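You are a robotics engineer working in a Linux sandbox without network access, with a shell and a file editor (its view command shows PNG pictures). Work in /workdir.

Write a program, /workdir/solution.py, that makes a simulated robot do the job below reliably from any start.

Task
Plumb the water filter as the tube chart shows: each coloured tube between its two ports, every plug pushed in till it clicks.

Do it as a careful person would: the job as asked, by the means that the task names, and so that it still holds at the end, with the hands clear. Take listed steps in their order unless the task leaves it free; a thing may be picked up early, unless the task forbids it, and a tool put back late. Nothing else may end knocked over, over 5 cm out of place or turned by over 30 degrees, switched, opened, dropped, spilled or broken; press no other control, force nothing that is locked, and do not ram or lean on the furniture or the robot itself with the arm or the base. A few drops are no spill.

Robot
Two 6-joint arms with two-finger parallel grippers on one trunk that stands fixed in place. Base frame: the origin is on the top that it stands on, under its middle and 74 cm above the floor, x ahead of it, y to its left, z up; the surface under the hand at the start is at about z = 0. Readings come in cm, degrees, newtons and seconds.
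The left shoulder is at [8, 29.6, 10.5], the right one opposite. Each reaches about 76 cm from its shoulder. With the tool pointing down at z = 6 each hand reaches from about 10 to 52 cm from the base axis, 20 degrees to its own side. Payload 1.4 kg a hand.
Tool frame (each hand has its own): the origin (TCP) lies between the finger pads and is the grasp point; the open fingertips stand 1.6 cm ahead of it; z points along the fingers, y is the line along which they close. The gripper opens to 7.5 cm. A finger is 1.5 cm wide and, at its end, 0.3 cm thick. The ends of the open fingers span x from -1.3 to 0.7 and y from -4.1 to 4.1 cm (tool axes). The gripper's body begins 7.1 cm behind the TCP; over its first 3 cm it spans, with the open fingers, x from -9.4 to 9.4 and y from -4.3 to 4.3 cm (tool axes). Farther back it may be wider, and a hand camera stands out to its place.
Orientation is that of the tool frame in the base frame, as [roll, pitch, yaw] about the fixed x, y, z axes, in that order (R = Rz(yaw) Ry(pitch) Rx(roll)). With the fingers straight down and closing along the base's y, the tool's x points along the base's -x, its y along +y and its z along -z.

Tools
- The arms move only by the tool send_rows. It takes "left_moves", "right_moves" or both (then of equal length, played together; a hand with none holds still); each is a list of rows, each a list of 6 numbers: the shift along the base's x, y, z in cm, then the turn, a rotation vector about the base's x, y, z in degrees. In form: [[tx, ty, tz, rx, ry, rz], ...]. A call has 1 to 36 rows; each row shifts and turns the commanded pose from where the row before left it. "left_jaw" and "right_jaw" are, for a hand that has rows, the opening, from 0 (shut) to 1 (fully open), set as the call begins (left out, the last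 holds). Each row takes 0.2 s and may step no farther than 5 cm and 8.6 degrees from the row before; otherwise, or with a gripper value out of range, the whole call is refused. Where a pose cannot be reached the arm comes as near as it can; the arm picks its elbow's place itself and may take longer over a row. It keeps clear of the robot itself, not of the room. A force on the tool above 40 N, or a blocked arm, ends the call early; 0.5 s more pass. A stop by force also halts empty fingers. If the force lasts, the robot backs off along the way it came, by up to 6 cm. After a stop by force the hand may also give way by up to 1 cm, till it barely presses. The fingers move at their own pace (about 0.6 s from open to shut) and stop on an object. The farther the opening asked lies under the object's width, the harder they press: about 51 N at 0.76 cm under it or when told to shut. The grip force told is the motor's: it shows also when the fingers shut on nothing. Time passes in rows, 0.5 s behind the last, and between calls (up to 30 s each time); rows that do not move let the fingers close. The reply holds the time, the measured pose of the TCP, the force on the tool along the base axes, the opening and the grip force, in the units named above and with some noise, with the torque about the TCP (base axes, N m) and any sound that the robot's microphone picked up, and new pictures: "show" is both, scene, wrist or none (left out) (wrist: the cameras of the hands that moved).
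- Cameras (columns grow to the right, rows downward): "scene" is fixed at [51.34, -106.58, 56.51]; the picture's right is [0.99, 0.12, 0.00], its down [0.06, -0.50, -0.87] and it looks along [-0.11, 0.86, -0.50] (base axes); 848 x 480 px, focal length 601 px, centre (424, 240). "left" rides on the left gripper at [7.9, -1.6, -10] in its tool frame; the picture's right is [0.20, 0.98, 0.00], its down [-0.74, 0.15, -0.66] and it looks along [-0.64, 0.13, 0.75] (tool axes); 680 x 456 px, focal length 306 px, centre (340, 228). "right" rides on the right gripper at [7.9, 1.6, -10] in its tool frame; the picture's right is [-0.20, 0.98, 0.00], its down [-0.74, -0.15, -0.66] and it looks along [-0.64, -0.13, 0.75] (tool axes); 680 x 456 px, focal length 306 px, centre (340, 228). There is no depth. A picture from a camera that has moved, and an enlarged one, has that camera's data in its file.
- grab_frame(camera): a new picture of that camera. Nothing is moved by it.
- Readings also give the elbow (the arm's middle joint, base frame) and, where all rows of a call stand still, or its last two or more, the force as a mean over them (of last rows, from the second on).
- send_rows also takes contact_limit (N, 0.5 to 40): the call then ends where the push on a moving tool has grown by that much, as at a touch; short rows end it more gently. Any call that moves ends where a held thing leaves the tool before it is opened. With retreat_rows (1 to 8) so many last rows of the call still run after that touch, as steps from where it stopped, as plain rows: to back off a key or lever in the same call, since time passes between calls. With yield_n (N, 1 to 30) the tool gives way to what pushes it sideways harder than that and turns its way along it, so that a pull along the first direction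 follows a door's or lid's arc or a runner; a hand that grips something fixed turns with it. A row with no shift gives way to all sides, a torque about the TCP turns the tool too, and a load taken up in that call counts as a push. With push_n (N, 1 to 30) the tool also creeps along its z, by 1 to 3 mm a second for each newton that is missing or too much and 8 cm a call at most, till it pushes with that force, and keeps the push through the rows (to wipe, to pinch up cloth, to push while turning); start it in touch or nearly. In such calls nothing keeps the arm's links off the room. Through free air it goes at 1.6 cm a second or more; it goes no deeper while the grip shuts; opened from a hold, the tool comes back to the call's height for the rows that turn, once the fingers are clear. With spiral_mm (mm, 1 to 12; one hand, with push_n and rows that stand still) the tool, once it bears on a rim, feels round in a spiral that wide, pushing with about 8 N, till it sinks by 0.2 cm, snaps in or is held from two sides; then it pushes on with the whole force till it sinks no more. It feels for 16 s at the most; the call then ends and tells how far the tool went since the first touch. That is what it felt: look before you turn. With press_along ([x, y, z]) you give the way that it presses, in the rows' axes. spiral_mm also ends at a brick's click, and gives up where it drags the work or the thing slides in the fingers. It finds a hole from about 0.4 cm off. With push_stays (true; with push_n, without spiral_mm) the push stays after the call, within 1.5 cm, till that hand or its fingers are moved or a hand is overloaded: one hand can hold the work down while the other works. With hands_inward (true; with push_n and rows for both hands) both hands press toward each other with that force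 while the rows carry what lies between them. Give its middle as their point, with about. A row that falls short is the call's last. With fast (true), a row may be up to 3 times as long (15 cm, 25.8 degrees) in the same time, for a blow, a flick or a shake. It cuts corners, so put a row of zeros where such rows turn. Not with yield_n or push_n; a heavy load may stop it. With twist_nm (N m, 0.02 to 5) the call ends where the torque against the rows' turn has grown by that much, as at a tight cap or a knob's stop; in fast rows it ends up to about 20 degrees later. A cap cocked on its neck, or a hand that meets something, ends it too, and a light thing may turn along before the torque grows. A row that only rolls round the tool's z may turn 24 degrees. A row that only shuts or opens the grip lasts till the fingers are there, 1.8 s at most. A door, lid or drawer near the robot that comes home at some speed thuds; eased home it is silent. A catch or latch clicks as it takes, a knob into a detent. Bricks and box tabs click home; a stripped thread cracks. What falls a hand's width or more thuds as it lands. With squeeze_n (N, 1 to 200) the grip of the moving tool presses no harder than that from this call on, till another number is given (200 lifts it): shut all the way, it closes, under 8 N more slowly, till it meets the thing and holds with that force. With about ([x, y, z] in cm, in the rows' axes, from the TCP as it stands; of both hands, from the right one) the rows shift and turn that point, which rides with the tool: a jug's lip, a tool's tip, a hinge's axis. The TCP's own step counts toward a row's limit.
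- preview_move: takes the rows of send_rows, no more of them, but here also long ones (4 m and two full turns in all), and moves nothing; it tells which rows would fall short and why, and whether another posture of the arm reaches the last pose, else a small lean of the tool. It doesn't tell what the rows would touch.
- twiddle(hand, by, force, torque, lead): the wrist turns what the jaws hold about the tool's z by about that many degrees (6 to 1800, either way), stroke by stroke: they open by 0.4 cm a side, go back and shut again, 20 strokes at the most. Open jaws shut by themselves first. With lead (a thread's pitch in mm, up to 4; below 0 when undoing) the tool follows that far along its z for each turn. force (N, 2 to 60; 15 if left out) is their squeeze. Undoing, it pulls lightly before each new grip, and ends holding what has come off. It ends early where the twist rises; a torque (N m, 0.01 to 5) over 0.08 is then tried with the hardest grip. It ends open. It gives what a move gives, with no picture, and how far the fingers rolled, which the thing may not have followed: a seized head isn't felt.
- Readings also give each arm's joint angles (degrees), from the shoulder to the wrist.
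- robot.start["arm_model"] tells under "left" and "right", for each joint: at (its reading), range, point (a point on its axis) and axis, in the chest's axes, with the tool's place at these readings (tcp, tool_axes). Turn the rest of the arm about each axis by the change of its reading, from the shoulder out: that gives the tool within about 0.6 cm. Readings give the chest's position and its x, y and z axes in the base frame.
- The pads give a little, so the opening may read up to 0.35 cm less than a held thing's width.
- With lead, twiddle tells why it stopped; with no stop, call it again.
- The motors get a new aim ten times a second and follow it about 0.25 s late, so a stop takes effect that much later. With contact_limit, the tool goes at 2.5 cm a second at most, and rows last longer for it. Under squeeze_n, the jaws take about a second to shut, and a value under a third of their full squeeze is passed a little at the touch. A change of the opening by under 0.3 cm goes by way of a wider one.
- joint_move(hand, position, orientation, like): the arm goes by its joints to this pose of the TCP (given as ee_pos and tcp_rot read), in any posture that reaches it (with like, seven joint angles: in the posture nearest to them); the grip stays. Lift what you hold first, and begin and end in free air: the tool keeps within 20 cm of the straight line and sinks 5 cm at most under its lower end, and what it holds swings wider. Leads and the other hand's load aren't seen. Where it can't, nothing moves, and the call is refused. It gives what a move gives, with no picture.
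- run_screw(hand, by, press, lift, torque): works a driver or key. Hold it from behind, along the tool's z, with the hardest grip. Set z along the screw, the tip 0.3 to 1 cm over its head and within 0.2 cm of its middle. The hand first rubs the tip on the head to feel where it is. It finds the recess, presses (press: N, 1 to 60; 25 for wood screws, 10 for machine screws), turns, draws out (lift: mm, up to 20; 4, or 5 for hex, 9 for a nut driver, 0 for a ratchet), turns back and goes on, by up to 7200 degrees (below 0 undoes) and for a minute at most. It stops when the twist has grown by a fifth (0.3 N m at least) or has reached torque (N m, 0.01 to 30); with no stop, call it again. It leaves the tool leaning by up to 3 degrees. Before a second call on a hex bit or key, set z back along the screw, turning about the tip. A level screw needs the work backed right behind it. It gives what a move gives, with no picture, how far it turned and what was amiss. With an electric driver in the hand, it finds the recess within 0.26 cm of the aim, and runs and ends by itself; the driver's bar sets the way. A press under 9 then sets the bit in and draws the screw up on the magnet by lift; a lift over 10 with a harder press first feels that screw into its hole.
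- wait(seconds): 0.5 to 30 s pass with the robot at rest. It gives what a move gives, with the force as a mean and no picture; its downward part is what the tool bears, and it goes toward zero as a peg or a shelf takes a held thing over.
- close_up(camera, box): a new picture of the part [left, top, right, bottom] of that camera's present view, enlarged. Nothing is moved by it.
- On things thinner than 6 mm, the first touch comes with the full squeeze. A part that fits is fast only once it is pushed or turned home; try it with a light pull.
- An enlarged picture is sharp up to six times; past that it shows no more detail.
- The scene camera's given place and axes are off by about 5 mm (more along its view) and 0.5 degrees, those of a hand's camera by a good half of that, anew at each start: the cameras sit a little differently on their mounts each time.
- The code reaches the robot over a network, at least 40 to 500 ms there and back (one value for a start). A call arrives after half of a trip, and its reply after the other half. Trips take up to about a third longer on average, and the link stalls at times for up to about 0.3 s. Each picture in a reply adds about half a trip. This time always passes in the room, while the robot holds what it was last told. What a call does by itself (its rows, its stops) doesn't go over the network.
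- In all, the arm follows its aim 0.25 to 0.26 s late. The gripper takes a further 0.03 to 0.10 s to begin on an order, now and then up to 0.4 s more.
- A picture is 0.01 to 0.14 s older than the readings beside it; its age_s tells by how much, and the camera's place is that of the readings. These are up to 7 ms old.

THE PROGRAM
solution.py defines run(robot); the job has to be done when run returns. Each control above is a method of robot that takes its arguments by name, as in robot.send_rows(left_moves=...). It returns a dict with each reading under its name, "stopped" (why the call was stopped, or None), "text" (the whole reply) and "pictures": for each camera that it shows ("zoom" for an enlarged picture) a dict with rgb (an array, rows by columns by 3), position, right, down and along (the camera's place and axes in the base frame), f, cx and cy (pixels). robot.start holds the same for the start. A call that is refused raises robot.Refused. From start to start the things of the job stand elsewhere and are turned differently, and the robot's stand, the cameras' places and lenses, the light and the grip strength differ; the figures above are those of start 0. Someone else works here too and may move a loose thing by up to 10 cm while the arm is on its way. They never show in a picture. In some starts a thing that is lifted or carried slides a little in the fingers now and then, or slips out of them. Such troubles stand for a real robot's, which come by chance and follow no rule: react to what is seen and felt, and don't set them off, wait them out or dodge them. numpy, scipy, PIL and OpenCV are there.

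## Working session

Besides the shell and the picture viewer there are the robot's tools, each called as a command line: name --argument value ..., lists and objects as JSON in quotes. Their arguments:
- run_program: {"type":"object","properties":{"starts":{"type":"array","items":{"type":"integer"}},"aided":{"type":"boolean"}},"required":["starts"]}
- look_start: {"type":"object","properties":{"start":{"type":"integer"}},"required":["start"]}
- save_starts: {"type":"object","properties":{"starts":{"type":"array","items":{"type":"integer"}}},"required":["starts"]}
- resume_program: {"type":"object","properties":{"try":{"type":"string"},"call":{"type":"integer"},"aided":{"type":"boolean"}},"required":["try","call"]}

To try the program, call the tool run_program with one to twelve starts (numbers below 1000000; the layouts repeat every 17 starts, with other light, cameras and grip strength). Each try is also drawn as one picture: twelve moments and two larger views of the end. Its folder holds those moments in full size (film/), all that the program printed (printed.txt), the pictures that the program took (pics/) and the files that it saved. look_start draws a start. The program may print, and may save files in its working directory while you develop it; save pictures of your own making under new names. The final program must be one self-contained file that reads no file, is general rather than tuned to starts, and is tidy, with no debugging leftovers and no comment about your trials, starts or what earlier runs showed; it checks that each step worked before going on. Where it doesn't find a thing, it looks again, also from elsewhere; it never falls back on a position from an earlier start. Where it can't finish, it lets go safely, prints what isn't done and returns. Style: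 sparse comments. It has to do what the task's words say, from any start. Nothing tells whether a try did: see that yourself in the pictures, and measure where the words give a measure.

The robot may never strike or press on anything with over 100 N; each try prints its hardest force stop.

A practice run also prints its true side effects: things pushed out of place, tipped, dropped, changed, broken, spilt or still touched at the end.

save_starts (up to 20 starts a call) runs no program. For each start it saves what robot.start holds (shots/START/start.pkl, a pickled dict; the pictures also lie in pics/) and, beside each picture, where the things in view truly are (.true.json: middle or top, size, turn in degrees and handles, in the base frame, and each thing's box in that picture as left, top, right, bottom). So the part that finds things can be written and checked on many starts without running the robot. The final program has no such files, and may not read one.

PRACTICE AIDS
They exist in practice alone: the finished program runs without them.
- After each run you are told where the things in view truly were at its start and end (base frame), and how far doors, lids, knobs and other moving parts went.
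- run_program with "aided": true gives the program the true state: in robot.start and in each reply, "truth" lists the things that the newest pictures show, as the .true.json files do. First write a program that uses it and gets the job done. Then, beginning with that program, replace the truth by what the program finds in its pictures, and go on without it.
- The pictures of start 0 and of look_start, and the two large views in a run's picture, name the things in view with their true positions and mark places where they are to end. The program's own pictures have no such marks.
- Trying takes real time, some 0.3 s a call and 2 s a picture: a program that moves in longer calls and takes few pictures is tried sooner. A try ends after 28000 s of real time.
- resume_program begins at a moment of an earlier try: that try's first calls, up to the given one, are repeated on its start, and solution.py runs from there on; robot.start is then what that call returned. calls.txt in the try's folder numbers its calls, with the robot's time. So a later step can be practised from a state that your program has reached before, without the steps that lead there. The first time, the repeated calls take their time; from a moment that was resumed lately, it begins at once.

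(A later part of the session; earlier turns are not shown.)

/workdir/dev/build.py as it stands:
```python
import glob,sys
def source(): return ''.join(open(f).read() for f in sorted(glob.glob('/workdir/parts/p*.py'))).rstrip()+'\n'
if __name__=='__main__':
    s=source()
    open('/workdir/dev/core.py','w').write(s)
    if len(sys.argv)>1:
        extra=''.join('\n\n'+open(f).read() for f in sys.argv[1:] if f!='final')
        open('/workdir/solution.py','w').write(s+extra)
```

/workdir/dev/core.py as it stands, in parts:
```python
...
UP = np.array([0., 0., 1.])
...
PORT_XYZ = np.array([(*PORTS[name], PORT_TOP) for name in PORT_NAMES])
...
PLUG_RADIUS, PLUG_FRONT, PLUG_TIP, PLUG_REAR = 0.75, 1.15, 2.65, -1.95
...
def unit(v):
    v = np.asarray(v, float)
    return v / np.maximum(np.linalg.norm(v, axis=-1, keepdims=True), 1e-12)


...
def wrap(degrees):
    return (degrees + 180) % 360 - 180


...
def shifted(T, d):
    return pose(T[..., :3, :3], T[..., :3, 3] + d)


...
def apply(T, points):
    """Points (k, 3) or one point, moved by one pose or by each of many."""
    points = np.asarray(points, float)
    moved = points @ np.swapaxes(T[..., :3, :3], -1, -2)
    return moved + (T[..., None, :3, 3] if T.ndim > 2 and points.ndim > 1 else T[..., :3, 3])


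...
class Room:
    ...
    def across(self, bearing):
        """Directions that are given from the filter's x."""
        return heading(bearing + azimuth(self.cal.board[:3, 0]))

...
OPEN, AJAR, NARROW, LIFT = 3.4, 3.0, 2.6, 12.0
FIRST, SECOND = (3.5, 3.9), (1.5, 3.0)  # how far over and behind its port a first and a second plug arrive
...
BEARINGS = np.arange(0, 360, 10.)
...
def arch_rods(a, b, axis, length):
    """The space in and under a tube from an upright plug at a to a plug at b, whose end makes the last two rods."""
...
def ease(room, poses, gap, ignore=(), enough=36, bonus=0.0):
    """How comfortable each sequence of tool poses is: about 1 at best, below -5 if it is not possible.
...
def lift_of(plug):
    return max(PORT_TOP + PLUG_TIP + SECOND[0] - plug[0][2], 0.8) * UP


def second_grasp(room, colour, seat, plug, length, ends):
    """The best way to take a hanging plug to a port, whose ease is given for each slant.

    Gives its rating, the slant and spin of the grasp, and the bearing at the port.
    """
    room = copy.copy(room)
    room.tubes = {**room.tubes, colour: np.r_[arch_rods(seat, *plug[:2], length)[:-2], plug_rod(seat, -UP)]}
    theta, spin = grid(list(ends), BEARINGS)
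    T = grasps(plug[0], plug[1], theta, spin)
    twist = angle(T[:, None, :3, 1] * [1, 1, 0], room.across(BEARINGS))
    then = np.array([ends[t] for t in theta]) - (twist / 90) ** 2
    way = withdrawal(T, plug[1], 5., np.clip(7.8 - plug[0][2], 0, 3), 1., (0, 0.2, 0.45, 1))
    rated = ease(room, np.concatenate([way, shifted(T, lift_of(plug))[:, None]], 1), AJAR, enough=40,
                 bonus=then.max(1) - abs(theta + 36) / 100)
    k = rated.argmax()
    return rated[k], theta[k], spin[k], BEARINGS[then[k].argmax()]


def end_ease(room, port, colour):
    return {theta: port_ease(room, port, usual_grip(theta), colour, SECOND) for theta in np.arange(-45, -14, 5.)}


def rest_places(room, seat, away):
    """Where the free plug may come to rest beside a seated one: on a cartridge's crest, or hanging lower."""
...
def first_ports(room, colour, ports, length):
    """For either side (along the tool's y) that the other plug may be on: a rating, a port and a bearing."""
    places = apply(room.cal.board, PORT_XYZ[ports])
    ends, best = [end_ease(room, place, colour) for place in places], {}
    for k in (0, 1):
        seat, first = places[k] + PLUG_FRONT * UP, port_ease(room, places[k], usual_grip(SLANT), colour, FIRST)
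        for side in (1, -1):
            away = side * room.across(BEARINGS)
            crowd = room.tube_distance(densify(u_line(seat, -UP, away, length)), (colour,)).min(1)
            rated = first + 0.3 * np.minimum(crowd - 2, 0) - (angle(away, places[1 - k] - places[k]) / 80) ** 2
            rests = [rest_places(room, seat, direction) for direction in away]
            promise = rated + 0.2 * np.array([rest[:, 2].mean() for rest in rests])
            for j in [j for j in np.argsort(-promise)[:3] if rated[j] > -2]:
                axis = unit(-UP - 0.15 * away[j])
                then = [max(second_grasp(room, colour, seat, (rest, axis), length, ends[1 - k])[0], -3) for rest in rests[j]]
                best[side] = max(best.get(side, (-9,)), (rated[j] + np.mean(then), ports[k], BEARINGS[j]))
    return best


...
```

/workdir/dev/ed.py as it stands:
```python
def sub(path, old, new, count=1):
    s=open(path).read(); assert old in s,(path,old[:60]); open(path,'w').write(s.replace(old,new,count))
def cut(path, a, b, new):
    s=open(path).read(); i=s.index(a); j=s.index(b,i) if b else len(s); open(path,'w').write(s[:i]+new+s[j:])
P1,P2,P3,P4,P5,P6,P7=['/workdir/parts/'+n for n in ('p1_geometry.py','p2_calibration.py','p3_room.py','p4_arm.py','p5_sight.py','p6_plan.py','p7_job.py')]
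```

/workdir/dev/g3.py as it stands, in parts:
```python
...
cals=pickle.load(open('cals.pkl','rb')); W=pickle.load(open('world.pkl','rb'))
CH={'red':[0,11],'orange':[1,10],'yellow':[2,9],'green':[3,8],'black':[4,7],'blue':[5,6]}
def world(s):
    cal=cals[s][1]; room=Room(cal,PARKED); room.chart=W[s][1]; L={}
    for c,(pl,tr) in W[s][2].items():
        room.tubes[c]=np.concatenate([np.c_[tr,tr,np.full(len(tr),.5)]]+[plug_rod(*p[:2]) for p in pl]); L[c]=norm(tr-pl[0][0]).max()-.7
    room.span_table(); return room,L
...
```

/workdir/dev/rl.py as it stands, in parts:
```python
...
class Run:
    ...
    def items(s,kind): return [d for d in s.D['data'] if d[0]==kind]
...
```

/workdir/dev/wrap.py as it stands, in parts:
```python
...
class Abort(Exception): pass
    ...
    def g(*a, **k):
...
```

run_program --starts '[17,19,22,23,26,30]' --aided true

```text
start 17: the program ran to its end; ended at 997 s after 333 calls; force stops 0; side effects: none; picture: runs/026_start17/film.png
truly, at the start (base frame, cm): red tube middle [57.6, -50.6, 0.4]; red tube plug middle [50.1, -45.1, 0.8], turned 41.0 degrees; red tube plug middle [54.3, -41.9, 0.8], turned -147.0 degrees; orange tube middle [17.2, 17.8, 0.4]; orange tube plug middle [20.6, 8.3, 0.8], turned -156.0 degrees; orange tube plug middle [24.8, 11.3, 0.8], turned 46.0 degrees; yellow tube middle [48.8, -55.0, 0.4]; yellow tube plug middle [40.8, -48.8, 0.8], turned 42.0 degrees; yellow tube plug middle [44.9, -45.7, 0.8], turned -147.0 degrees; green tube middle [-7.3, -6.5, 0.4]; green tube plug middle [-1.0, -14.5, 0.8], turned -133.0 degrees; green tube plug middle [2.1, -10.4, 0.8], turned 59.0 degrees; blue tube middle [8.1, 1.9, 0.5]; blue tube plug middle [12.5, -4.0, 0.8], turned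 -127.0 degrees; blue tube plug middle [15.3, 0.4, 0.8], turned 61.0 degrees; black tube middle [70.3, -37.0, 0.4]
truly, at the end (base frame, cm): red tube middle [22.3, -16.3, 15.3]; red tube plug middle [29.7, -15.2, 6.9], turned 110.0 degrees; red tube plug middle [15.0, -17.8, 6.9], turned 131.0 degrees; orange tube middle [28.4, -19.3, 13.7]; orange tube plug middle [30.7, -19.3, 3.0], turned -93.0 degrees; orange tube plug middle [33.9, -20.8, 7.2], turned -95.0 degrees; yellow tube middle [32.2, -24.9, 12.3]; yellow tube plug middle [38.0, -26.5, 7.1], turned 81.0 degrees; yellow tube plug middle [37.0, -24.7, 2.7], turned 89.0 degrees; green tube middle [-7.3, -6.5, 0.4]; green tube plug middle [-1.0, -14.5, 0.8], turned -133.0 degrees; green tube plug middle [2.1, -10.4, 0.8], turned 59.0 degrees; blue tube middle [8.1, 1.9, 0.5]; blue tube plug middle [12.5, -4.0, 0.8], turned -127.0 degrees; blue tube plug middle [15.3, 0.4, 0.8], turned 61.0 degrees; black tube middle [70.3, -37.0, 0.4]
orange tube: the fingers closed behind its plug
orange tube: the fingers closed behind its plug
orange tube: its plug is not where it was
orange tube: the fingers closed behind its plug
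orange tube: the fingers missed its plug
orange tube: its second plug is out of reach
yellow tube: the fingers closed behind its plug
yellow tube: the fingers closed behind its plug
yellow tube: its second plug is out of reach
yellow tube: its second plug is out of reach
yellow tube: its second plug is out of reach
yellow tube: its second plug is out of reach
aborted
time 996 calls 333 cpu 220 real 2094 mem 353

start 19: the program ran to its end; ended at 794 s after 312 calls; force stops 0; side effects: green tube a is still touched; green tube a does not stay where it was left; picture: runs/026_start19/film.png
truly, at the start (base frame, cm): red tube middle [38.3, -61.5, 0.4]; red tube plug middle [33.8, -53.3, 0.8], turned 16.0 degrees; red tube plug middle [38.9, -52.2, 0.8], turned -172.0 degrees; orange tube middle [46.1, 9.3, 0.4]; orange tube plug middle [44.4, -0.7, 0.8], turned 175.0 degrees; orange tube plug middle [49.5, -0.2, 0.8], turned 16.0 degrees; yellow tube middle [18.7, -61.7, 0.4]; yellow tube plug middle [15.3, -52.2, 0.8], turned 10.0 degrees; yellow tube plug middle [20.4, -51.7, 0.8], turned -179.0 degrees; green tube middle [21.2, 10.5, 0.4]; green tube plug middle [17.5, 0.9, 0.8], turned 168.0 degrees; green tube plug middle [22.7, 0.4, 0.8], turned 0.0 degrees; blue tube middle [34.9, 6.3, 0.5]; blue tube plug middle [32.6, -0.7, 0.8], turned 178.0 degrees; blue tube plug middle [37.8, -0.4, 0.8], turned 6.0 degrees; black tube middle [53.3, -59.7, 0.4]
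truly, at the end (base frame, cm): red tube middle [36.6, -12.1, 15.3]; red tube plug middle [43.0, -15.9, 6.9], turned 89.0 degrees; red tube plug middle [30.1, -8.5, 6.9], turned 105.0 degrees; orange tube middle [34.4, -18.5, 15.8]; orange tube plug middle [26.2, -14.9, 6.9], turned -97.0 degrees; orange tube plug middle [42.6, -22.9, 7.0], turned -104.0 degrees; yellow tube middle [34.2, -25.4, 15.7]; yellow tube plug middle [42.1, -29.9, 6.9], turned 66.0 degrees; yellow tube plug middle [25.7, -21.9, 6.9], turned 49.0 degrees; green tube middle [26.4, -34.2, 20.3]; green tube plug middle [23.0, -32.7, 11.8], turned -121.0 degrees; green tube plug middle [26.6, -34.6, 9.6], turned -121.0 degrees; blue tube middle [34.9, 6.3, 0.5]; blue tube plug middle [32.6, -0.7, 0.8], turned 178.0 degrees; blue tube plug middle [37.8, -0.4, 0.8], turned 6.0 degrees; black tube middle [53.3, -59.7, 0.4]
yellow tube: the fingers missed its plug
yellow tube: the fingers missed its plug
yellow tube: the fingers closed behind its plug
yellow tube: the fingers closed behind its plug
green tube: its plug is too far askew in the fingers
: r = f(*a, **k)
             ~^^^^^^^^^
  File "solution.py", line 1829, in let_go
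    self.lift(tube)
    ~~~~~~~~~^^^^^^
  File "solution.py", line 1930, in g
    try: r = f(*a, **k)
             ~^^^^^^^^^
  File "solution.py", line 1634, in lift
    self.arm.slide(*poses[joint_room(self.cal.reading(poses)) > 2][-1:], step=2)
    ~~~~~~~~~~~~~~^^^^^^^^^^^^^^^^^^^^^^^^^^^^^^^^^^^^^^^^^^^^^^^^^^^^^^^^^^^^^^
  File "solution.py", line 742, in slide
    q = self.cal.reading(np.concatenate(lines))
                         ~~~~~~~~~~~~~~^^^^^^^
ValueError: need at least one array to concatenate

time 793 calls 312 cpu 151 real 1676 mem 489

start 22: the program ran to its end; ended at 1320 s after 564 calls; force stops 0; side effects: none; picture: runs/026_start22/film.png
truly, at the start (base frame, cm): red tube middle [37.0, -66.4, 0.4]; red tube plug middle [34.4, -57.5, 0.8], turned 3.0 degrees; red tube plug middle [39.6, -57.5, 0.8], turned 175.0 degrees; orange tube middle [46.5, 13.5, 0.4]; orange tube plug middle [44.1, 3.7, 0.8], turned 171.0 degrees; orange tube plug middle [49.3, 3.8, 0.8], turned 12.0 degrees; yellow tube middle [23.9, -66.6, 0.4]; yellow tube plug middle [22.2, -56.7, 0.8], turned -1.0 degrees; yellow tube plug middle [27.4, -57.2, 0.8], turned 170.0 degrees; green tube middle [29.6, 11.4, 0.4]; green tube plug middle [23.6, 3.1, 0.8], turned 154.0 degrees; green tube plug middle [28.5, 1.2, 0.8], turned -15.0 degrees; blue tube middle [39.2, 8.2, 0.5]; blue tube plug middle [38.9, 0.9, 0.8], turned -20.0 degrees; black tube middle [46.7, -66.7, 0.4]; black tube plug middle [42.9, -57.2, 0.8], turned 12.0 degrees
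truly, at the end (base frame, cm): red tube middle [38.2, -15.5, 14.1]; red tube plug middle [44.6, -16.8, 7.1], turned 88.0 degrees; red tube plug middle [31.6, -9.6, 7.2], turned 96.0 degrees; orange tube middle [36.1, -19.6, 15.7]; orange tube plug middle [27.8, -16.0, 6.9], turned -95.0 degrees; orange tube plug middle [44.2, -23.8, 6.9], turned -98.0 degrees; yellow tube middle [35.7, -26.6, 15.7]; yellow tube plug middle [43.9, -30.8, 6.9], turned 77.0 degrees; yellow tube plug middle [27.4, -23.0, 6.9], turned 77.0 degrees; green tube middle [35.7, -33.9, 15.8]; green tube plug middle [27.0, -30.0, 6.9], turned -158.0 degrees; green tube plug middle [43.4, -38.8, 6.9], turned -131.0 degrees; blue tube middle [29.1, -42.2, 13.7]; blue tube plug middle [26.5, -39.9, 6.9], turned -153.0 degrees; blue tube plug middle [31.2, -44.8, 6.9], turned -151.0 degrees; black tube middle [35.1, -40.4, 15.8]
orange tube: its plug sits badly in the fingers
orange tube: its plug did not go in
green tube: no free way
green tube: the fingers closed behind its plug
All tubes are plugged in.
time 1320 calls 564 cpu 280 real 3093 mem 596

start 23: the program ran to its end; ended at 1566 s after 599 calls; force stops 0; side effects: yellow tube is still touched; green tube is still touched; picture: runs/026_start23/film.png
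truly, at the start (base frame, cm): red tube middle [63.7, -44.1, 0.4]; red tube plug middle [57.8, -36.9, 0.8], turned 27.0 degrees; red tube plug middle [62.5, -34.9, 0.8], turned -161.0 degrees; orange tube middle [19.0, 16.0, 0.4]; orange tube plug middle [27.2, 10.1, 0.8], turned -122.0 degrees; orange tube plug middle [29.0, 14.9, 0.8], turned 80.0 degrees; yellow tube middle [57.5, -49.3, 0.4]; yellow tube plug middle [49.5, -43.2, 0.8], turned 42.0 degrees; yellow tube plug middle [53.6, -40.0, 0.8], turned -147.0 degrees; green tube middle [9.6, 2.0, 0.6]; green tube plug middle [4.9, -7.0, 0.7], turned 168.0 degrees; green tube plug middle [9.4, -8.1, 0.7], turned 165.0 degrees; blue tube middle [13.3, 2.4, 0.8]; blue tube plug middle [20.0, -0.7, 0.8], turned 60.0 degrees; blue tube plug middle [20.2, 4.7, 0.8], turned 90.0 degrees; black tube middle [74.6, -31.2, 0.4]
truly, at the end (base frame, cm): red tube middle [31.7, -1.5, 15.3]; red tube plug middle [38.7, 1.0, 6.9], turned 110.0 degrees; red tube plug middle [24.9, -4.5, 6.9], turned 123.0 degrees; orange tube middle [35.5, -7.2, 15.8]; orange tube plug middle [27.4, -11.5, 6.9], turned -78.0 degrees; orange tube plug middle [43.9, -3.7, 6.9], turned -69.0 degrees; yellow tube middle [45.1, -7.3, 14.8]; yellow tube plug middle [49.2, -8.4, 7.0], turned 85.0 degrees; yellow tube plug middle [45.1, -7.6, 3.9], turned 85.0 degrees; green tube middle [44.4, -13.9, 10.7]; green tube plug middle [37.7, -20.9, 7.0], turned -123.0 degrees; green tube plug middle [55.0, -13.7, 7.0], turned -117.0 degrees; blue tube middle [48.4, -27.6, 13.7]; blue tube plug middle [51.8, -27.1, 6.9], turned 78.0 degrees; blue tube plug middle [45.0, -27.6, 6.9], turned 68.0 degrees; black tube middle [51.2, -21.8, 14.6]
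red tube: the fingers missed its plug
yellow tube: the fingers closed behind its plug
yellow tube: the fingers closed behind its plug
yellow tube: the fingers closed behind its plug
yellow tube: the fingers closed behind its plug
yellow tube: the fingers closed behind its plug
yellow tube: the fingers missed its plug
green tube: the fingers closed behind its plug
green tube: it slipped from the fingers
yellow tube: the fingers missed its plug
yellow tube: the hand was stopped
yellow tube: the fingers missed its plug
aborted
time 1566 calls 599 cpu 278 real 3545 mem 436

start 26: the program ran to its end; ended at 1017 s after 440 calls; force stops 0; side effects: none; picture: runs/026_start26/film.png
truly, at the start (base frame, cm): red tube middle [67.9, -39.8, 1.0]; red tube plug middle [58.9, -37.4, 0.8], turned -101.0 degrees; red tube plug middle [61.0, -33.8, 0.7], turned -115.0 degrees; orange tube middle [29.5, 25.4, 0.4]; orange tube plug middle [30.2, 15.4, 0.8], turned -171.0 degrees; orange tube plug middle [35.1, 17.1, 0.8], turned 30.0 degrees; yellow tube middle [55.6, -53.0, 0.4]; yellow tube plug middle [51.1, -43.9, 0.8], turned 16.0 degrees; yellow tube plug middle [56.2, -42.9, 0.8], turned -173.0 degrees; green tube middle [10.1, 8.4, 0.4]; green tube plug middle [10.5, -1.8, 0.8], turned -169.0 degrees; blue tube middle [20.5, 13.8, 0.5]; blue tube plug middle [22.4, 6.8, 0.8], turned -148.0 degrees; blue tube plug middle [26.6, 9.8, 0.8], turned 40.0 degrees; black tube middle [72.5, -36.6, 0.6]; black tube plug middle [65.9, -29.0, 0.8], turned -124.0 degrees
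truly, at the end (base frame, cm): red tube middle [26.2, -5.9, 15.3]; red tube plug middle [33.1, -3.4, 6.9], turned 98.0 degrees; red tube plug middle [19.4, -9.0, 6.9], turned 106.0 degrees; orange tube middle [30.0, -11.5, 15.8]; orange tube plug middle [22.0, -16.0, 6.9], turned -103.0 degrees; orange tube plug middle [38.3, -8.1, 6.9], turned -80.0 degrees; yellow tube middle [35.3, -16.1, 15.7]; yellow tube plug middle [43.6, -12.7, 6.9], turned 88.0 degrees; yellow tube plug middle [27.2, -20.7, 6.9], turned 61.0 degrees; green tube middle [45.5, -16.9, 15.2]; green tube plug middle [44.9, -16.8, 4.2], turned -100.0 degrees; green tube plug middle [49.6, -18.0, 6.9], turned -101.0 degrees; blue tube middle [20.5, 13.8, 0.5]; blue tube plug middle [22.4, 6.8, 0.8], turned -148.0 degrees; blue tube plug middle [26.6, 9.8, 0.8], turned 40.0 degrees; black tube middle [24.7, -5.8, 6.1]
red tube: the hand was stopped
red tube: the fingers missed its plug
orange tube: the fingers missed its plug
orange tube: the fingers missed its plug
orange tube: the hand was stopped
yellow tube: the fingers closed behind its plug
yellow tube: the fingers closed behind its plug
yellow tube: its second plug is out of reach
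yellow tube: the fingers closed behind its plug
yellow tube: the fingers closed behind its plug
green tube: its plug is not where it was
green tube: the fingers closed behind its plug
aborted
time 1017 calls 440 cpu 205 real 2487 mem 426

start 30: the program ran to its end; ended at 1058 s after 457 calls; force stops 1, the hardest at 41 N; side effects: none; picture: runs/026_start30/film.png
truly, at the start (base frame, cm): red tube middle [63.1, -38.7, 0.4]; red tube plug middle [54.7, -34.6, 0.8], turned 52.0 degrees; red tube plug middle [58.3, -30.8, 0.8], turned -137.0 degrees; orange tube middle [18.4, 19.4, 0.4]; orange tube plug middle [23.5, 10.7, 0.8], turned -145.0 degrees; orange tube plug middle [27.1, 14.4, 0.8], turned 56.0 degrees; yellow tube middle [47.0, -40.4, 0.4]; yellow tube plug middle [36.9, -41.6, 0.8], turned 87.0 degrees; yellow tube plug middle [37.7, -36.4, 0.8], turned -102.0 degrees; green tube middle [-2.3, -7.0, 0.4]; green tube plug middle [5.9, -13.1, 0.8], turned -117.0 degrees; green tube plug middle [7.8, -8.3, 0.8], turned 74.0 degrees; blue tube middle [12.0, 11.4, 0.5]; blue tube plug middle [14.4, 4.5, 0.8], turned -143.0 degrees; blue tube plug middle [18.4, 7.9, 0.8], turned 44.0 degrees; black tube middle [71.5, -30.5, 0.4]
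truly, at the end (base frame, cm): red tube middle [31.4, -1.0, 15.3]; red tube plug middle [38.6, 1.2, 6.9], turned 107.0 degrees; red tube plug middle [24.5, -3.7, 6.9], turned 110.0 degrees; orange tube middle [31.0, -9.9, 15.1]; orange tube plug middle [26.7, -10.8, 6.9], turned -84.0 degrees; orange tube plug middle [31.7, -10.2, 4.3], turned -84.0 degrees; yellow tube middle [40.0, -11.6, 15.7]; yellow tube plug middle [48.5, -8.7, 6.9], turned 86.0 degrees; yellow tube plug middle [31.7, -15.7, 6.9], turned 64.0 degrees; green tube middle [49.8, -12.7, 14.6]; green tube plug middle [49.0, -12.8, 3.4], turned -102.0 degrees; green tube plug middle [54.2, -14.4, 6.9], turned -107.0 degrees; blue tube middle [12.0, 11.4, 0.5]; blue tube plug middle [14.4, 4.5, 0.8], turned -143.0 degrees; blue tube plug middle [18.4, 7.9, 0.8], turned 44.0 degrees; black tube middle [71.5, -30.5, 0.4]
orange tube: its plug is too far askew in the fingers
orange tube: the fingers closed behind its plug
orange tube: its second plug is out of reach
orange tube: its second plug is out of reach
orange tube: its second plug is out of reach
orange tube: its plug is not where it was
orange tube: its plug did not go in
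yellow tube: the fingers closed behind its plug
green tube: the fingers missed its plug
green tube: the hand was stopped at a port
green tube: the fingers closed behind its plug
green tube: the fingers closed behind its plug
aborted
time 1058 calls 457 cpu 186 real 2445 mem 345
```

```bash
cd /workdir/runs; for r in 026_*; do echo "== $r"; grep -E "> take_hanging|< grip \(0\)|settle|x take_hanging|> take |> seat" $r/log.txt | sed -E 's/ +/ /g; s/\[ /[/g' | awk '/> take_hanging/{h=1; s=$0; sub(/.*take_hanging /,"",s); n=$1} /> take /{h=0} /settle/{e=$0; sub(/.*err /,"",e); sub(/ rot.*/,"",e)} /grip \(0\)/{if(h) print n, s, e, "grip", $7; h=0}' | cut -c1-150; done
```

```text
== 026_start17
70 (red ([21.59 -11.44 5.57] [0.15 0.22 -0.96] 0.59) -25.00 270.00) [-0.01 0.02 -0.03] grip 1.31
146 (orange ([27.16 -14.98 5.15] [0.26 0.01 -0.97] 0.73) -20.00 70.00) [0.05 0.19 0.19] grip 0.54
161 (orange ([27.29 -15.06 5.14] [0.29 -0.01 -0.96] 0.70) -20.00 70.00) [-0.01 0.1 -0.03] grip 0.79
187 (orange ([27.14 -14.93 5.15] [0.23 0.1 -0.97] 0.71) -15.00 40.00) [0. 0.17 0.12] grip 0.92
207 (orange ([26.79 -19.13 5.19] [0.22 0.04 -0.97] 0.51) -15.00 90.00) [-0.07 -0.02 -0.15] grip 0.00
265 (yellow ([32.53 -23.05 5.1 ] [0.2 -0.03 -0.98] 0.68) -25.00 70.00) [0.18 0.2 0.37] grip 0.46
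279 (yellow ([32.36 -23.28 4.74] [0.22 -0.03 -0.98] 0.69) -15.00 10.00) [-0.07 0.03 0.12] grip 0.97
== 026_start19
56 (red ([38.51 -15.25 8.13] [0.05 0.02 -1. ] 0.67) -35.00 240.00) [-0.05 -0. -0.14] grip 1.33
131 (orange ([29.93 -14.88 8.62] [-0.02 0.03 -1. ] 0.76) -40.00 220.00) [0.02 0.01 0.06] grip 1.32
203 (yellow ([38.11 -25.99 5.09] [0.24 0. -0.97] 0.62) -15.00 110.00) [0.01 0.03 0.05] grip 0.01
215 (yellow ([40.01 -26.2 5.22] [0.52 -0.11 -0.85] 0.63) -15.00 330.00) [2.6 0.76 2.83] grip 0.00
229 (yellow ([38.3 -25.89 5.05] [0.21 -0.05 -0.98] 0.69) -25.00 90.00) [0.08 0.16 0.31] grip 0.54
244 (yellow ([38.16 -26.12 4.98] [0.18 0.02 -0.98] 0.65) -20.00 110.00) [0.15 0.12 0.38] grip 0.48
262 (yellow ([38.63 -25.97 5.11] [0.34 -0.21 -0.92] 0.68) -25.00 60.00) [0.12 0.08 0.36] grip 1.32
== 026_start22
53 (red ([39.16 -18.02 8.31] [0.13 -0.02 -0.99] 0.63) -35.00 210.00) [0.01 -0.09 -0.05] grip 1.34
122 (orange ([30.47 -17.01 8.24] [-0.24 -0.47 -0.85] 0.71) -45.00 340.00) [0. -0.02 0.15] grip 1.37
143 (orange ([31.09 -14.45 5.09] [-0.24 0.17 -0.96] 0.72) -15.00 40.00) [-0.01 0. 0.03] grip 1.29
235 (orange ([29.84 -19.88 5.34] [-0.32 -0.09 -0.94] 0.65) -30.00 300.00) [-0.04 0.01 -0.01] grip 1.30
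300 (yellow ([29.14 -24.5 8.43] [-0.09 0.04 -0.99] 0.78) -40.00 270.00) [-0.01 0.07 0.09] grip 1.33
392 (green ([38.26 -35.85 4.95] [0.21 -0.12 -0.97] 0.72) -25.00 80.00) [0.09 0.1 0.07] grip 0.54
407 (green ([38.53 -36.09 5.02] [0.24 -0.06 -0.97] 0.64) -25.00 100.00) [0.03 0.05 0.39] grip 1.29
485 (black ([28.21 -39.03 8.7 ] [-0.16 0.06 -0.99] 0.50) -40.00 300.00) [-0.05 -0.06 -0.06] grip 1.33
542 (blue ([26.39 -44.07 6.28] [-0.21 0.1 -0.97] 0.62) -40.00 310.00) [-0.01 -0.04 0.07] grip 1.32
== 026_start23
70 (red ([36.05 0.06 6.42] [-0.52 0.13 -0.85] 0.61) -45.00 0.00) [0.07 -0.03 0.12] grip 0.03
84 (red ([35.89 -0.29 5.88] [0.07 0.16 -0.98] 0.69) -40.00 270.00) [0.03 0.02 0.08] grip 1.32
127 (orange ([34.06 -11.46 5.22] [-0.15 -0.02 -0.99] 0.73) -35.00 280.00) [0.36 -0.03 0.85] grip 1.33
203 (yellow ([46.81 -8.43 5. ] [0.29 -0.01 -0.96] 0.66) -25.00 60.00) [-0.02 0.09 0.06] grip 0.51
218 (yellow ([46.88 -8.61 5.12] [0.18 0.05 -0.98] 0.69) -20.00 100.00) [0.03 0.04 0.14] grip 0.49
237 (yellow ([47.22 -8.23 4.34] [0.31 0.02 -0.95] 0.65) -20.00 70.00) [-0.02 0.08 0.2 ] grip 0.48
252 (yellow ([47.07 -8.55 4.45] [0.23 0.07 -0.97] 0.65) -20.00 80.00) [0.04 0.08 0.27] grip 0.43
271 (yellow ([46.98 -8.43 4.56] [0.23 0.07 -0.97] 0.64) -20.00 100.00) [0.27 0.34 0.73] grip 0.45
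285 (yellow ([46.65 -8.61 4.6 ] [0.34 0.02 -0.94] 0.70) -15.00 80.00) [0.05 0.01 0.13] grip 0.02
338 (green ([53.42 -12.8 4.83] [0.19 -0.08 -0.98] 0.81) -20.00 70.00) [-0.05 0.13 -0.14] grip 0.47
353 (green ([53.33 -13.31 4.19] [0.25 -0.08 -0.97] 0.61) -20.00 70.00) [0.21 0.17 0.34] grip 1.30
375 (green ([53.23 -13.13 3.85] [0.3 -0.08 -0.95] 0.63) -25.00 60.00) [0.13 0.17 0.21] grip 1.28
462 (black ([48.19 -26.76 6.93] [-0.02 -0.07 -1. ] 0.52) -35.00 0.00) [0.04 0.08 -0.05] grip 1.29
528 (blue ([50.82 -29.83 6.07] [-0.3 -0.03 -0.95] 0.85) -45.00 310.00) [0.07 0.04 -0.03] grip 1.29
565 (yellow ([46.71 -8.42 4.26] [0.22 0.05 -0.97] 0.57) -15.00 70.00) [0.87 -0.22 1.17] grip 0.00
593 (yellow ([46.77 -8.29 4.39] [0.21 0.01 -0.98] 0.53) -15.00 60.00) [2.18 -1.5 2.52] grip 0.00
== 026_start26
81 (red ([22.1 -7.96 5.74] [-0.17 -0.1 -0.98] 0.74) -30.00 280.00) [-0. 0.05 -0.06] grip 0.00
94 (red ([22.18 -7.67 5.38] [-0.2 -0.11 -0.97] 0.63) -20.00 260.00) [-0.13 -0.03 -0.02] grip 1.35
172 (orange ([33.21 -8.57 5.68] [0.31 0.06 -0.95] 0.70) -30.00 90.00) [0.05 0.05 -0.05] grip 0.03
183 (orange ([33.39 -8.42 4.8 ] [0.21 0.05 -0.98] 0.66) -15.00 80.00) [-0.06 0.03 -0.04] grip 0.00
209 (orange ([33.26 -8.46 5.41] [0.42 0.28 -0.86] 0.65) -20.00 90.00) [-0.03 -0.05 0.38] grip 1.31
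281 (yellow ([38.62 -12.52 5.04] [0.28 -0.05 -0.96] 0.64) -25.00 50.00) [-0.04 0.06 -0.06] grip 0.49
294 (yellow ([38.64 -12.55 5.11] [0.22 0.04 -0.97] 0.69) -20.00 90.00) [0.24 0.13 0.31] grip 0.50
320 (yellow ([38.04 -12.43 4.61] [0.14 0.04 -0.99] 0.54) -25.00 70.00) [0.09 0.04 0.38] grip 0.56
339 (yellow ([37.96 -12.52 4.72] [0.26 0.01 -0.97] 0.67) -15.00 50.00) [0. -0.12 -0.16] grip 0.52
354 (yellow ([38.02 -12.57 4.29] [0.26 0.05 -0.96] 0.63) -15.00 60.00) [0.1 -0.04 -0.08] grip 1.36
425 (green ([44.59 -17.07 4.83] [0.24 -0.13 -0.96] 0.66) -25.00 50.00) [0.14 -0. 0.01] grip 0.49
== 026_start30
71 (red ([36.04 1.11 5.43] [0.09 0.11 -0.99] 0.61) -40.00 250.00) [0.05 0.04 0.02] grip 1.37
147 (orange ([33.21 -10.62 5.27] [-0.12 -0.01 -0.99] 0.69) -25.00 270.00) [0.19 0.07 0.4 ] grip 0.81
197 (orange ([33.39 -10.75 5.32] [-0.21 -0.04 -0.98] 0.60) -25.00 280.00) [0.44 0.08 0.49] grip 1.31
290 (yellow ([46.4 -7.61 4.92] [0.26 -0.08 -0.96] 0.73) -25.00 50.00) [0.07 0.16 0.47] grip 0.51
305 (yellow ([45.88 -7.92 4.68] [0.2 0.03 -0.98] 0.66) -30.00 80.00) [0.13 0. 0.42] grip 1.33
376 (green ([52.27 -12.6 4.96] [0.25 -0.13 -0.96] 0.60) -30.00 60.00) [0.03 0.01 -0.15] grip 0.00
388 (green ([52.15 -12.46 5. ] [0.21 -0.05 -0.98] 0.80) -30.00 70.00) [0.03 0.05 -0.1 ] grip 1.29
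427 (green ([52.29 -12.32 4.61] [0.3 -0.01 -0.95] 0.66) -20.00 90.00) [0.22 0.08 0.16] grip 0.49
442 (green ([52.04 -12.57 4.54] [0.22 -0.13 -0.97] 0.72) -15.00 60.00) [0.36 0.02 0.06] grip 0.49
```

View /workdir/runs/026_start22/film.png

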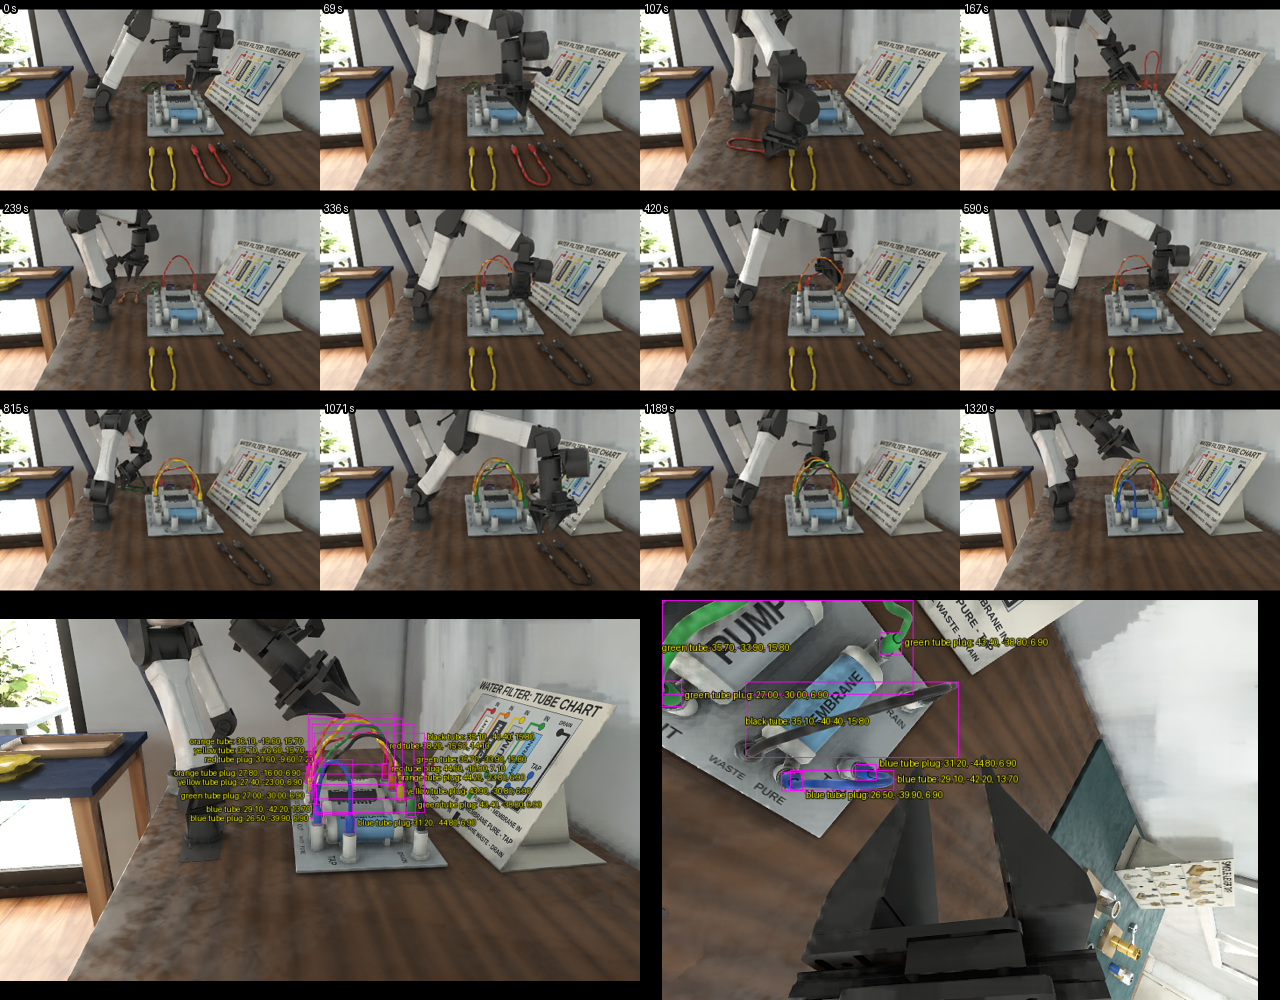

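```bash
cd /workdir/dev
cat g3.py | head -12; python3 - <<'E'
from ed import *
sub(P6,'''    rated = ease(room, np.concatenate([way, shifted(T, lift_of(plug))[:, None]], 1), AJAR, enough=40,
                 bonus=then.max(1) - abs(theta + 36) / 100)''','''    # At a steep slant the hand's camera bears on the tube's bend, and a plug with nothing under it gives way
    risk = np.maximum(theta + 37, 0) / 25 * (1 + (T[:, :3, 1] @ (seat - plug[0]) > -1)) * (1 + 2 * hangs_low(plug))
    rated = ease(room, np.concatenate([way, shifted(T, lift_of(plug))[:, None]], 1), AJAR, enough=40,
                 bonus=then.max(1) - abs(theta + 40) / 100 - risk - 0.3 * hangs_low(plug))''')
sub(P6,'''def second_grasp(''','''def hangs_low(plug):
    return plug[0][2] < 7.5


def second_grasp(''')
sub(P6,'''                then = [max(second_grasp(room, colour, seat, (rest, axis), length, ends[1 - k])[0], -3) for rest in rests[j]]
''','''                then = [max(second_grasp(room, colour, seat, (rest, axis), length, ends[1 - k])[0], detour) for rest in rests[j]]
''')
sub(P6,'''        for side in (1, -1):
            away = side * room.across(BEARINGS)''','''        detour = max(np.max(list(ends[1 - k].values())) - 0.7, -3)
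        for side in (1, -1):
            away = side * room.across(BEARINGS)''')
sub(P6,"promise = rated + 0.2 * np.array","promise = rated + 0.35 * np.array")
E
python3 build.py; cat > g7.py <<'E'
from g3 import *
for s in (list(map(int,sys.argv[1:])) or sorted(W)):
  for order in (1,-1):
    room,L=world(s); cal=room.cal; out=''; tot=0
    for c,ports in list(CH.items())[::order]:
        ln=L[c]; plan=first_ports(room,c,np.array(ports),ln)
        if not plan: out+=' | %s NONE'%c[:3]
        else:
            side=max(plan,key=plan.get); r,p,b=plan[side]; tot+=r
            seat=apply(cal.board,PORT_XYZ[p])+PLUG_FRONT*UP; away=side*room.across(b); rest=rest_places(room,seat,away)
            ends=end_ease(room,apply(cal.board,PORT_XYZ[sum(ports)-p]),c); g=second_grasp(room,c,seat,(rest[0],unit(-UP-.15*away)),ln,ends)
            out+=' | %s %.1f p%d b%d %s %.1f %d b%d'%(c[:3],r,p,wrap(b),''.join('CL'[int(k[2]<7)] for k in rest),g[0],g[1],wrap(g[3]))
        a,b=apply(room.cal.board,PORT_XYZ[ports])+1.15*UP; room.tubes[c]=arch_rods(a,b,-UP,ln); room.plugged|=set(ports)
    print(s,'%.0f'%cal.values[21],order,'%.1f'%tot,out,flush=True)
E
python3 -c "
from g3 import *
print({s:np.round(cals[s][1].values[19:]).tolist() for s in sorted(W)})"
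```

```text
from t1 import *
cals=pickle.load(open('cals.pkl','rb')); W=pickle.load(open('world.pkl','rb'))
CH={'red':[0,11],'orange':[1,10],'yellow':[2,9],'green':[3,8],'black':[4,7],'blue':[5,6]}
def world(s):
    cal=cals[s][1]; room=Room(cal,PARKED); room.chart=W[s][1]; L={}
    for c,(pl,tr) in W[s][2].items():
        room.tubes[c]=np.concatenate([np.c_[tr,tr,np.full(len(tr),.5)]]+[plug_rod(*p[:2]) for p in pl]); L[c]=norm(tr-pl[0][0]).max()-.7
    room.span_table(); return room,L
if __name__=='__main__':
  for s,c in ((2,'yellow'),(5,'orange'),(6,'red'),(9,'red')):
    room,L=world(s); plugs=W[s][2][c][0]; print(s,c,[(p[0],p[1]) for p in plugs])
    theta, spin = grid(np.r_[np.arange(-130, -14, 5.), np.arange(60, 136, 5.)], np.arange(-180, 180, 15.))
{0: [28.0, -25.0, 44.0], 1: [39.0, -28.0, -9.0], 2: [34.0, -26.0, -3.0], 3: [35.0, -17.0, 41.0], 5: [34.0, -29.0, -5.0], 6: [43.0, -13.0, 47.0], 9: [35.0, -18.0, 48.0], 10: [36.0, -29.0, 3.0], 11: [37.0, -16.0, 45.0], 12: [36.0, -29.0, -3.0], 13: [43.0, -13.0, 45.0]}
```

```bash
cd /workdir/dev; export OMP_NUM_THREADS=1 OPENBLAS_NUM_THREADS=1; (timeout 560 python3 g7.py 0 6 9 11 > /tmp/o1.txt 2>&1 &  timeout 560 python3 g7.py 1 2 10 3 > /tmp/o2.txt 2>&1; wait); cat /tmp/o1.txt /tmp/o2.txt
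```

```text
0 44 1 7.0  | red 1.4 p11 b-10 CL 1.6 -35 b-130 | ora 0.6 p10 b-40 L -3.7 -20 b-180 | yel 0.6 p9 b-50 L -1.8 -30 b-40 | gre 1.1 p8 b-60 L -0.5 -40 b-70 | bla 1.1 p4 b-100 L 0.9 -40 b-60 | blu 2.2 p5 b-90 L 1.5 -40 b-90
0 44 -1 11.8  | blu 2.2 p5 b-90 L 1.5 -40 b-90 | bla 3.0 p4 b160 C 1.9 -45 b160 | gre 2.4 p8 b-180 C 1.8 -40 b160 | yel 2.1 p9 b-180 C 1.1 -30 b170 | ora 1.0 p10 b-170 CL 0.3 -20 b-180 | red 1.3 p11 b-170 CL 1.6 -40 b-130
6 47 1 9.0  | red 2.3 p11 b-30 L 1.7 -40 b-150 | ora 1.5 p1 b-40 L 0.5 -35 b-40 | yel 1.2 p2 b-50 L -8.2 -40 b-50 | gre 1.1 p8 b-60 L -1.0 -35 b-60 | bla 0.6 p4 b-70 L -0.3 -35 b-70 | blu 2.3 p5 b-70 L 1.4 -40 b-70
6 47 -1 8.1  | blu 2.3 p5 b-70 L 1.4 -40 b-70 | bla -2.0 p4 b170 CL -8.4 -45 b170 | gre 2.6 p8 b-180 C 2.0 -40 b170 | yel 1.7 p2 b-180 C 1.1 -45 b-180 | ora 1.9 p10 b-170 CL 2.1 -40 b-160 | red 1.6 p0 b-150 L 1.1 -45 b-160
9 48 1 9.9  | red 2.2 p11 b-30 L 1.3 -40 b-130 | ora 1.3 p1 b-30 L 0.7 -35 b-40 | yel 1.1 p2 b-40 L 0.6 -35 b-50 | gre 1.3 p8 b-60 L -0.2 -40 b-60 | bla 1.6 p4 b-70 L 0.9 -45 b-60 | blu 2.5 p5 b-80 L 1.6 -40 b-80
9 48 -1 15.5  | blu 2.6 p6 b160 L 1.6 -40 b-70 | bla 2.7 p4 b160 C 1.7 -45 b160 | gre 2.8 p8 b-180 C 2.1 -40 b170 | yel 3.1 p9 b-180 C 2.1 -40 b-170 | ora 2.7 p10 b-180 C 2.1 -40 b-150 | red 1.6 p11 b-170 CL 1.9 -35 b-130
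11 45 1 9.5  | red 2.0 p11 b-30 L 1.1 -40 b-120 | ora 1.3 p1 b-40 L 0.3 -35 b-30 | yel 1.2 p2 b-60 L -5.2 -35 b-50 | gre 1.1 p3 b-60 L -0.2 -30 b-50 | bla 1.6 p4 b-70 L 0.8 -45 b-60 | blu 2.4 p5 b-70 L 1.4 -40 b-70
11 45 -1 14.3  | blu 2.7 p6 b160 L 1.7 -40 b-70 | bla 2.5 p4 b160 C 1.5 -45 b170 | gre 3.1 p8 b-180 C 2.1 -40 b170 | yel 2.9 p9 b-180 C 2.1 -40 b-170 | ora 2.1 p10 b-170 CL 2.1 -40 b-150 | red 1.1 p11 b-160 L -1.1 -25 b-130
1 -9 1 14.5  | red 2.8 p11 b0 C 2.0 -45 b10 | ora 3.1 p1 b0 C 2.1 -40 b-10 | yel 2.5 p2 b0 C 1.9 -40 b-20 | gre 1.5 p3 b-30 L 0.7 -35 b-30 | bla 2.6 p7 b-40 L 1.5 -45 b-40 | blu 2.0 p5 b-60 L 1.5 -40 b-50
1 -9 -1 8.5  | blu 2.1 p6 b-180 L 1.8 -40 b-50 | bla 1.6 p7 b-170 L 1.0 -35 b-150 | gre 0.8 p8 b-160 L -0.5 -45 b-130 | yel 1.2 p2 b-110 L 1.5 -40 b-150 | ora 1.4 p1 b-110 L 1.5 -40 b-140 | red 1.3 p0 b-110 L 1.5 -40 b-130
2 -3 1 13.9  | red 3.0 p11 b0 C 2.0 -45 b10 | ora 3.1 p1 b0 C 2.1 -40 b-10 | yel 2.5 p2 b0 C 2.0 -40 b-20 | gre 1.2 p8 b-40 L -0.6 -40 b-30 | bla 2.2 p7 b-40 L 1.2 -45 b-40 | blu 1.8 p5 b-60 L 1.5 -40 b-60
2 -3 -1 9.0  | blu 2.2 p6 b-180 L 1.6 -40 b-50 | bla 1.7 p7 b-170 L 0.8 -35 b-160 | gre 1.5 p8 b-170 CL 1.7 -45 b-140 | yel 0.9 p9 b-150 L -0.9 -30 b-120 | ora 1.4 p1 b-100 L 1.5 -40 b-140 | red 1.3 p0 b-110 L 1.5 -40 b-130
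10 3 1 13.8  | red 2.8 p11 b0 C 2.1 -40 b-130 | ora 2.9 p1 b0 C 2.1 -40 b-10 | yel 1.8 p2 b-10 CL 2.0 -40 b-20 | gre 1.6 p3 b-40 L 0.8 -35 b-40 | bla 2.2 p7 b-50 L 1.2 -45 b-50 | blu 2.5 p5 b-70 L 1.6 -40 b-60
10 3 -1 12.8  | blu 2.7 p6 b170 L 1.8 -40 b-70 | bla 2.5 p7 b-180 L 1.6 -45 b-60 | gre 2.9 p8 b-180 C 2.1 -40 b-160 | yel 1.8 p9 b-170 CL 2.0 -40 b-140 | ora 1.4 p1 b-110 L 1.5 -40 b-150 | red 1.4 p0 b-110 L 1.6 -40 b-140
3 41 1 9.9  | red 1.7 p11 b-10 CL 1.9 -40 b-20 | ora 1.3 p10 b-30 L -0.8 -30 b-30 | yel 1.3 p2 b-40 L 0.6 -35 b-40 | gre 1.3 p8 b-50 L -0.4 -35 b-50 | bla 1.8 p4 b-70 L 1.0 -45 b-60 | blu 2.5 p5 b-70 L 1.5 -40 b-70
3 41 -1 14.2  | blu 2.7 p6 b160 L 1.7 -40 b-70 | bla 2.4 p4 b160 C 1.5 -45 b170 | gre 3.1 p8 b-180 C 2.1 -40 b170 | yel 2.9 p9 b-180 C 2.1 -40 b-160 | ora 2.0 p10 b-170 CL 2.1 -40 b-150 | red 1.0 p11 b-160 L 0.0 -35 b-120
```

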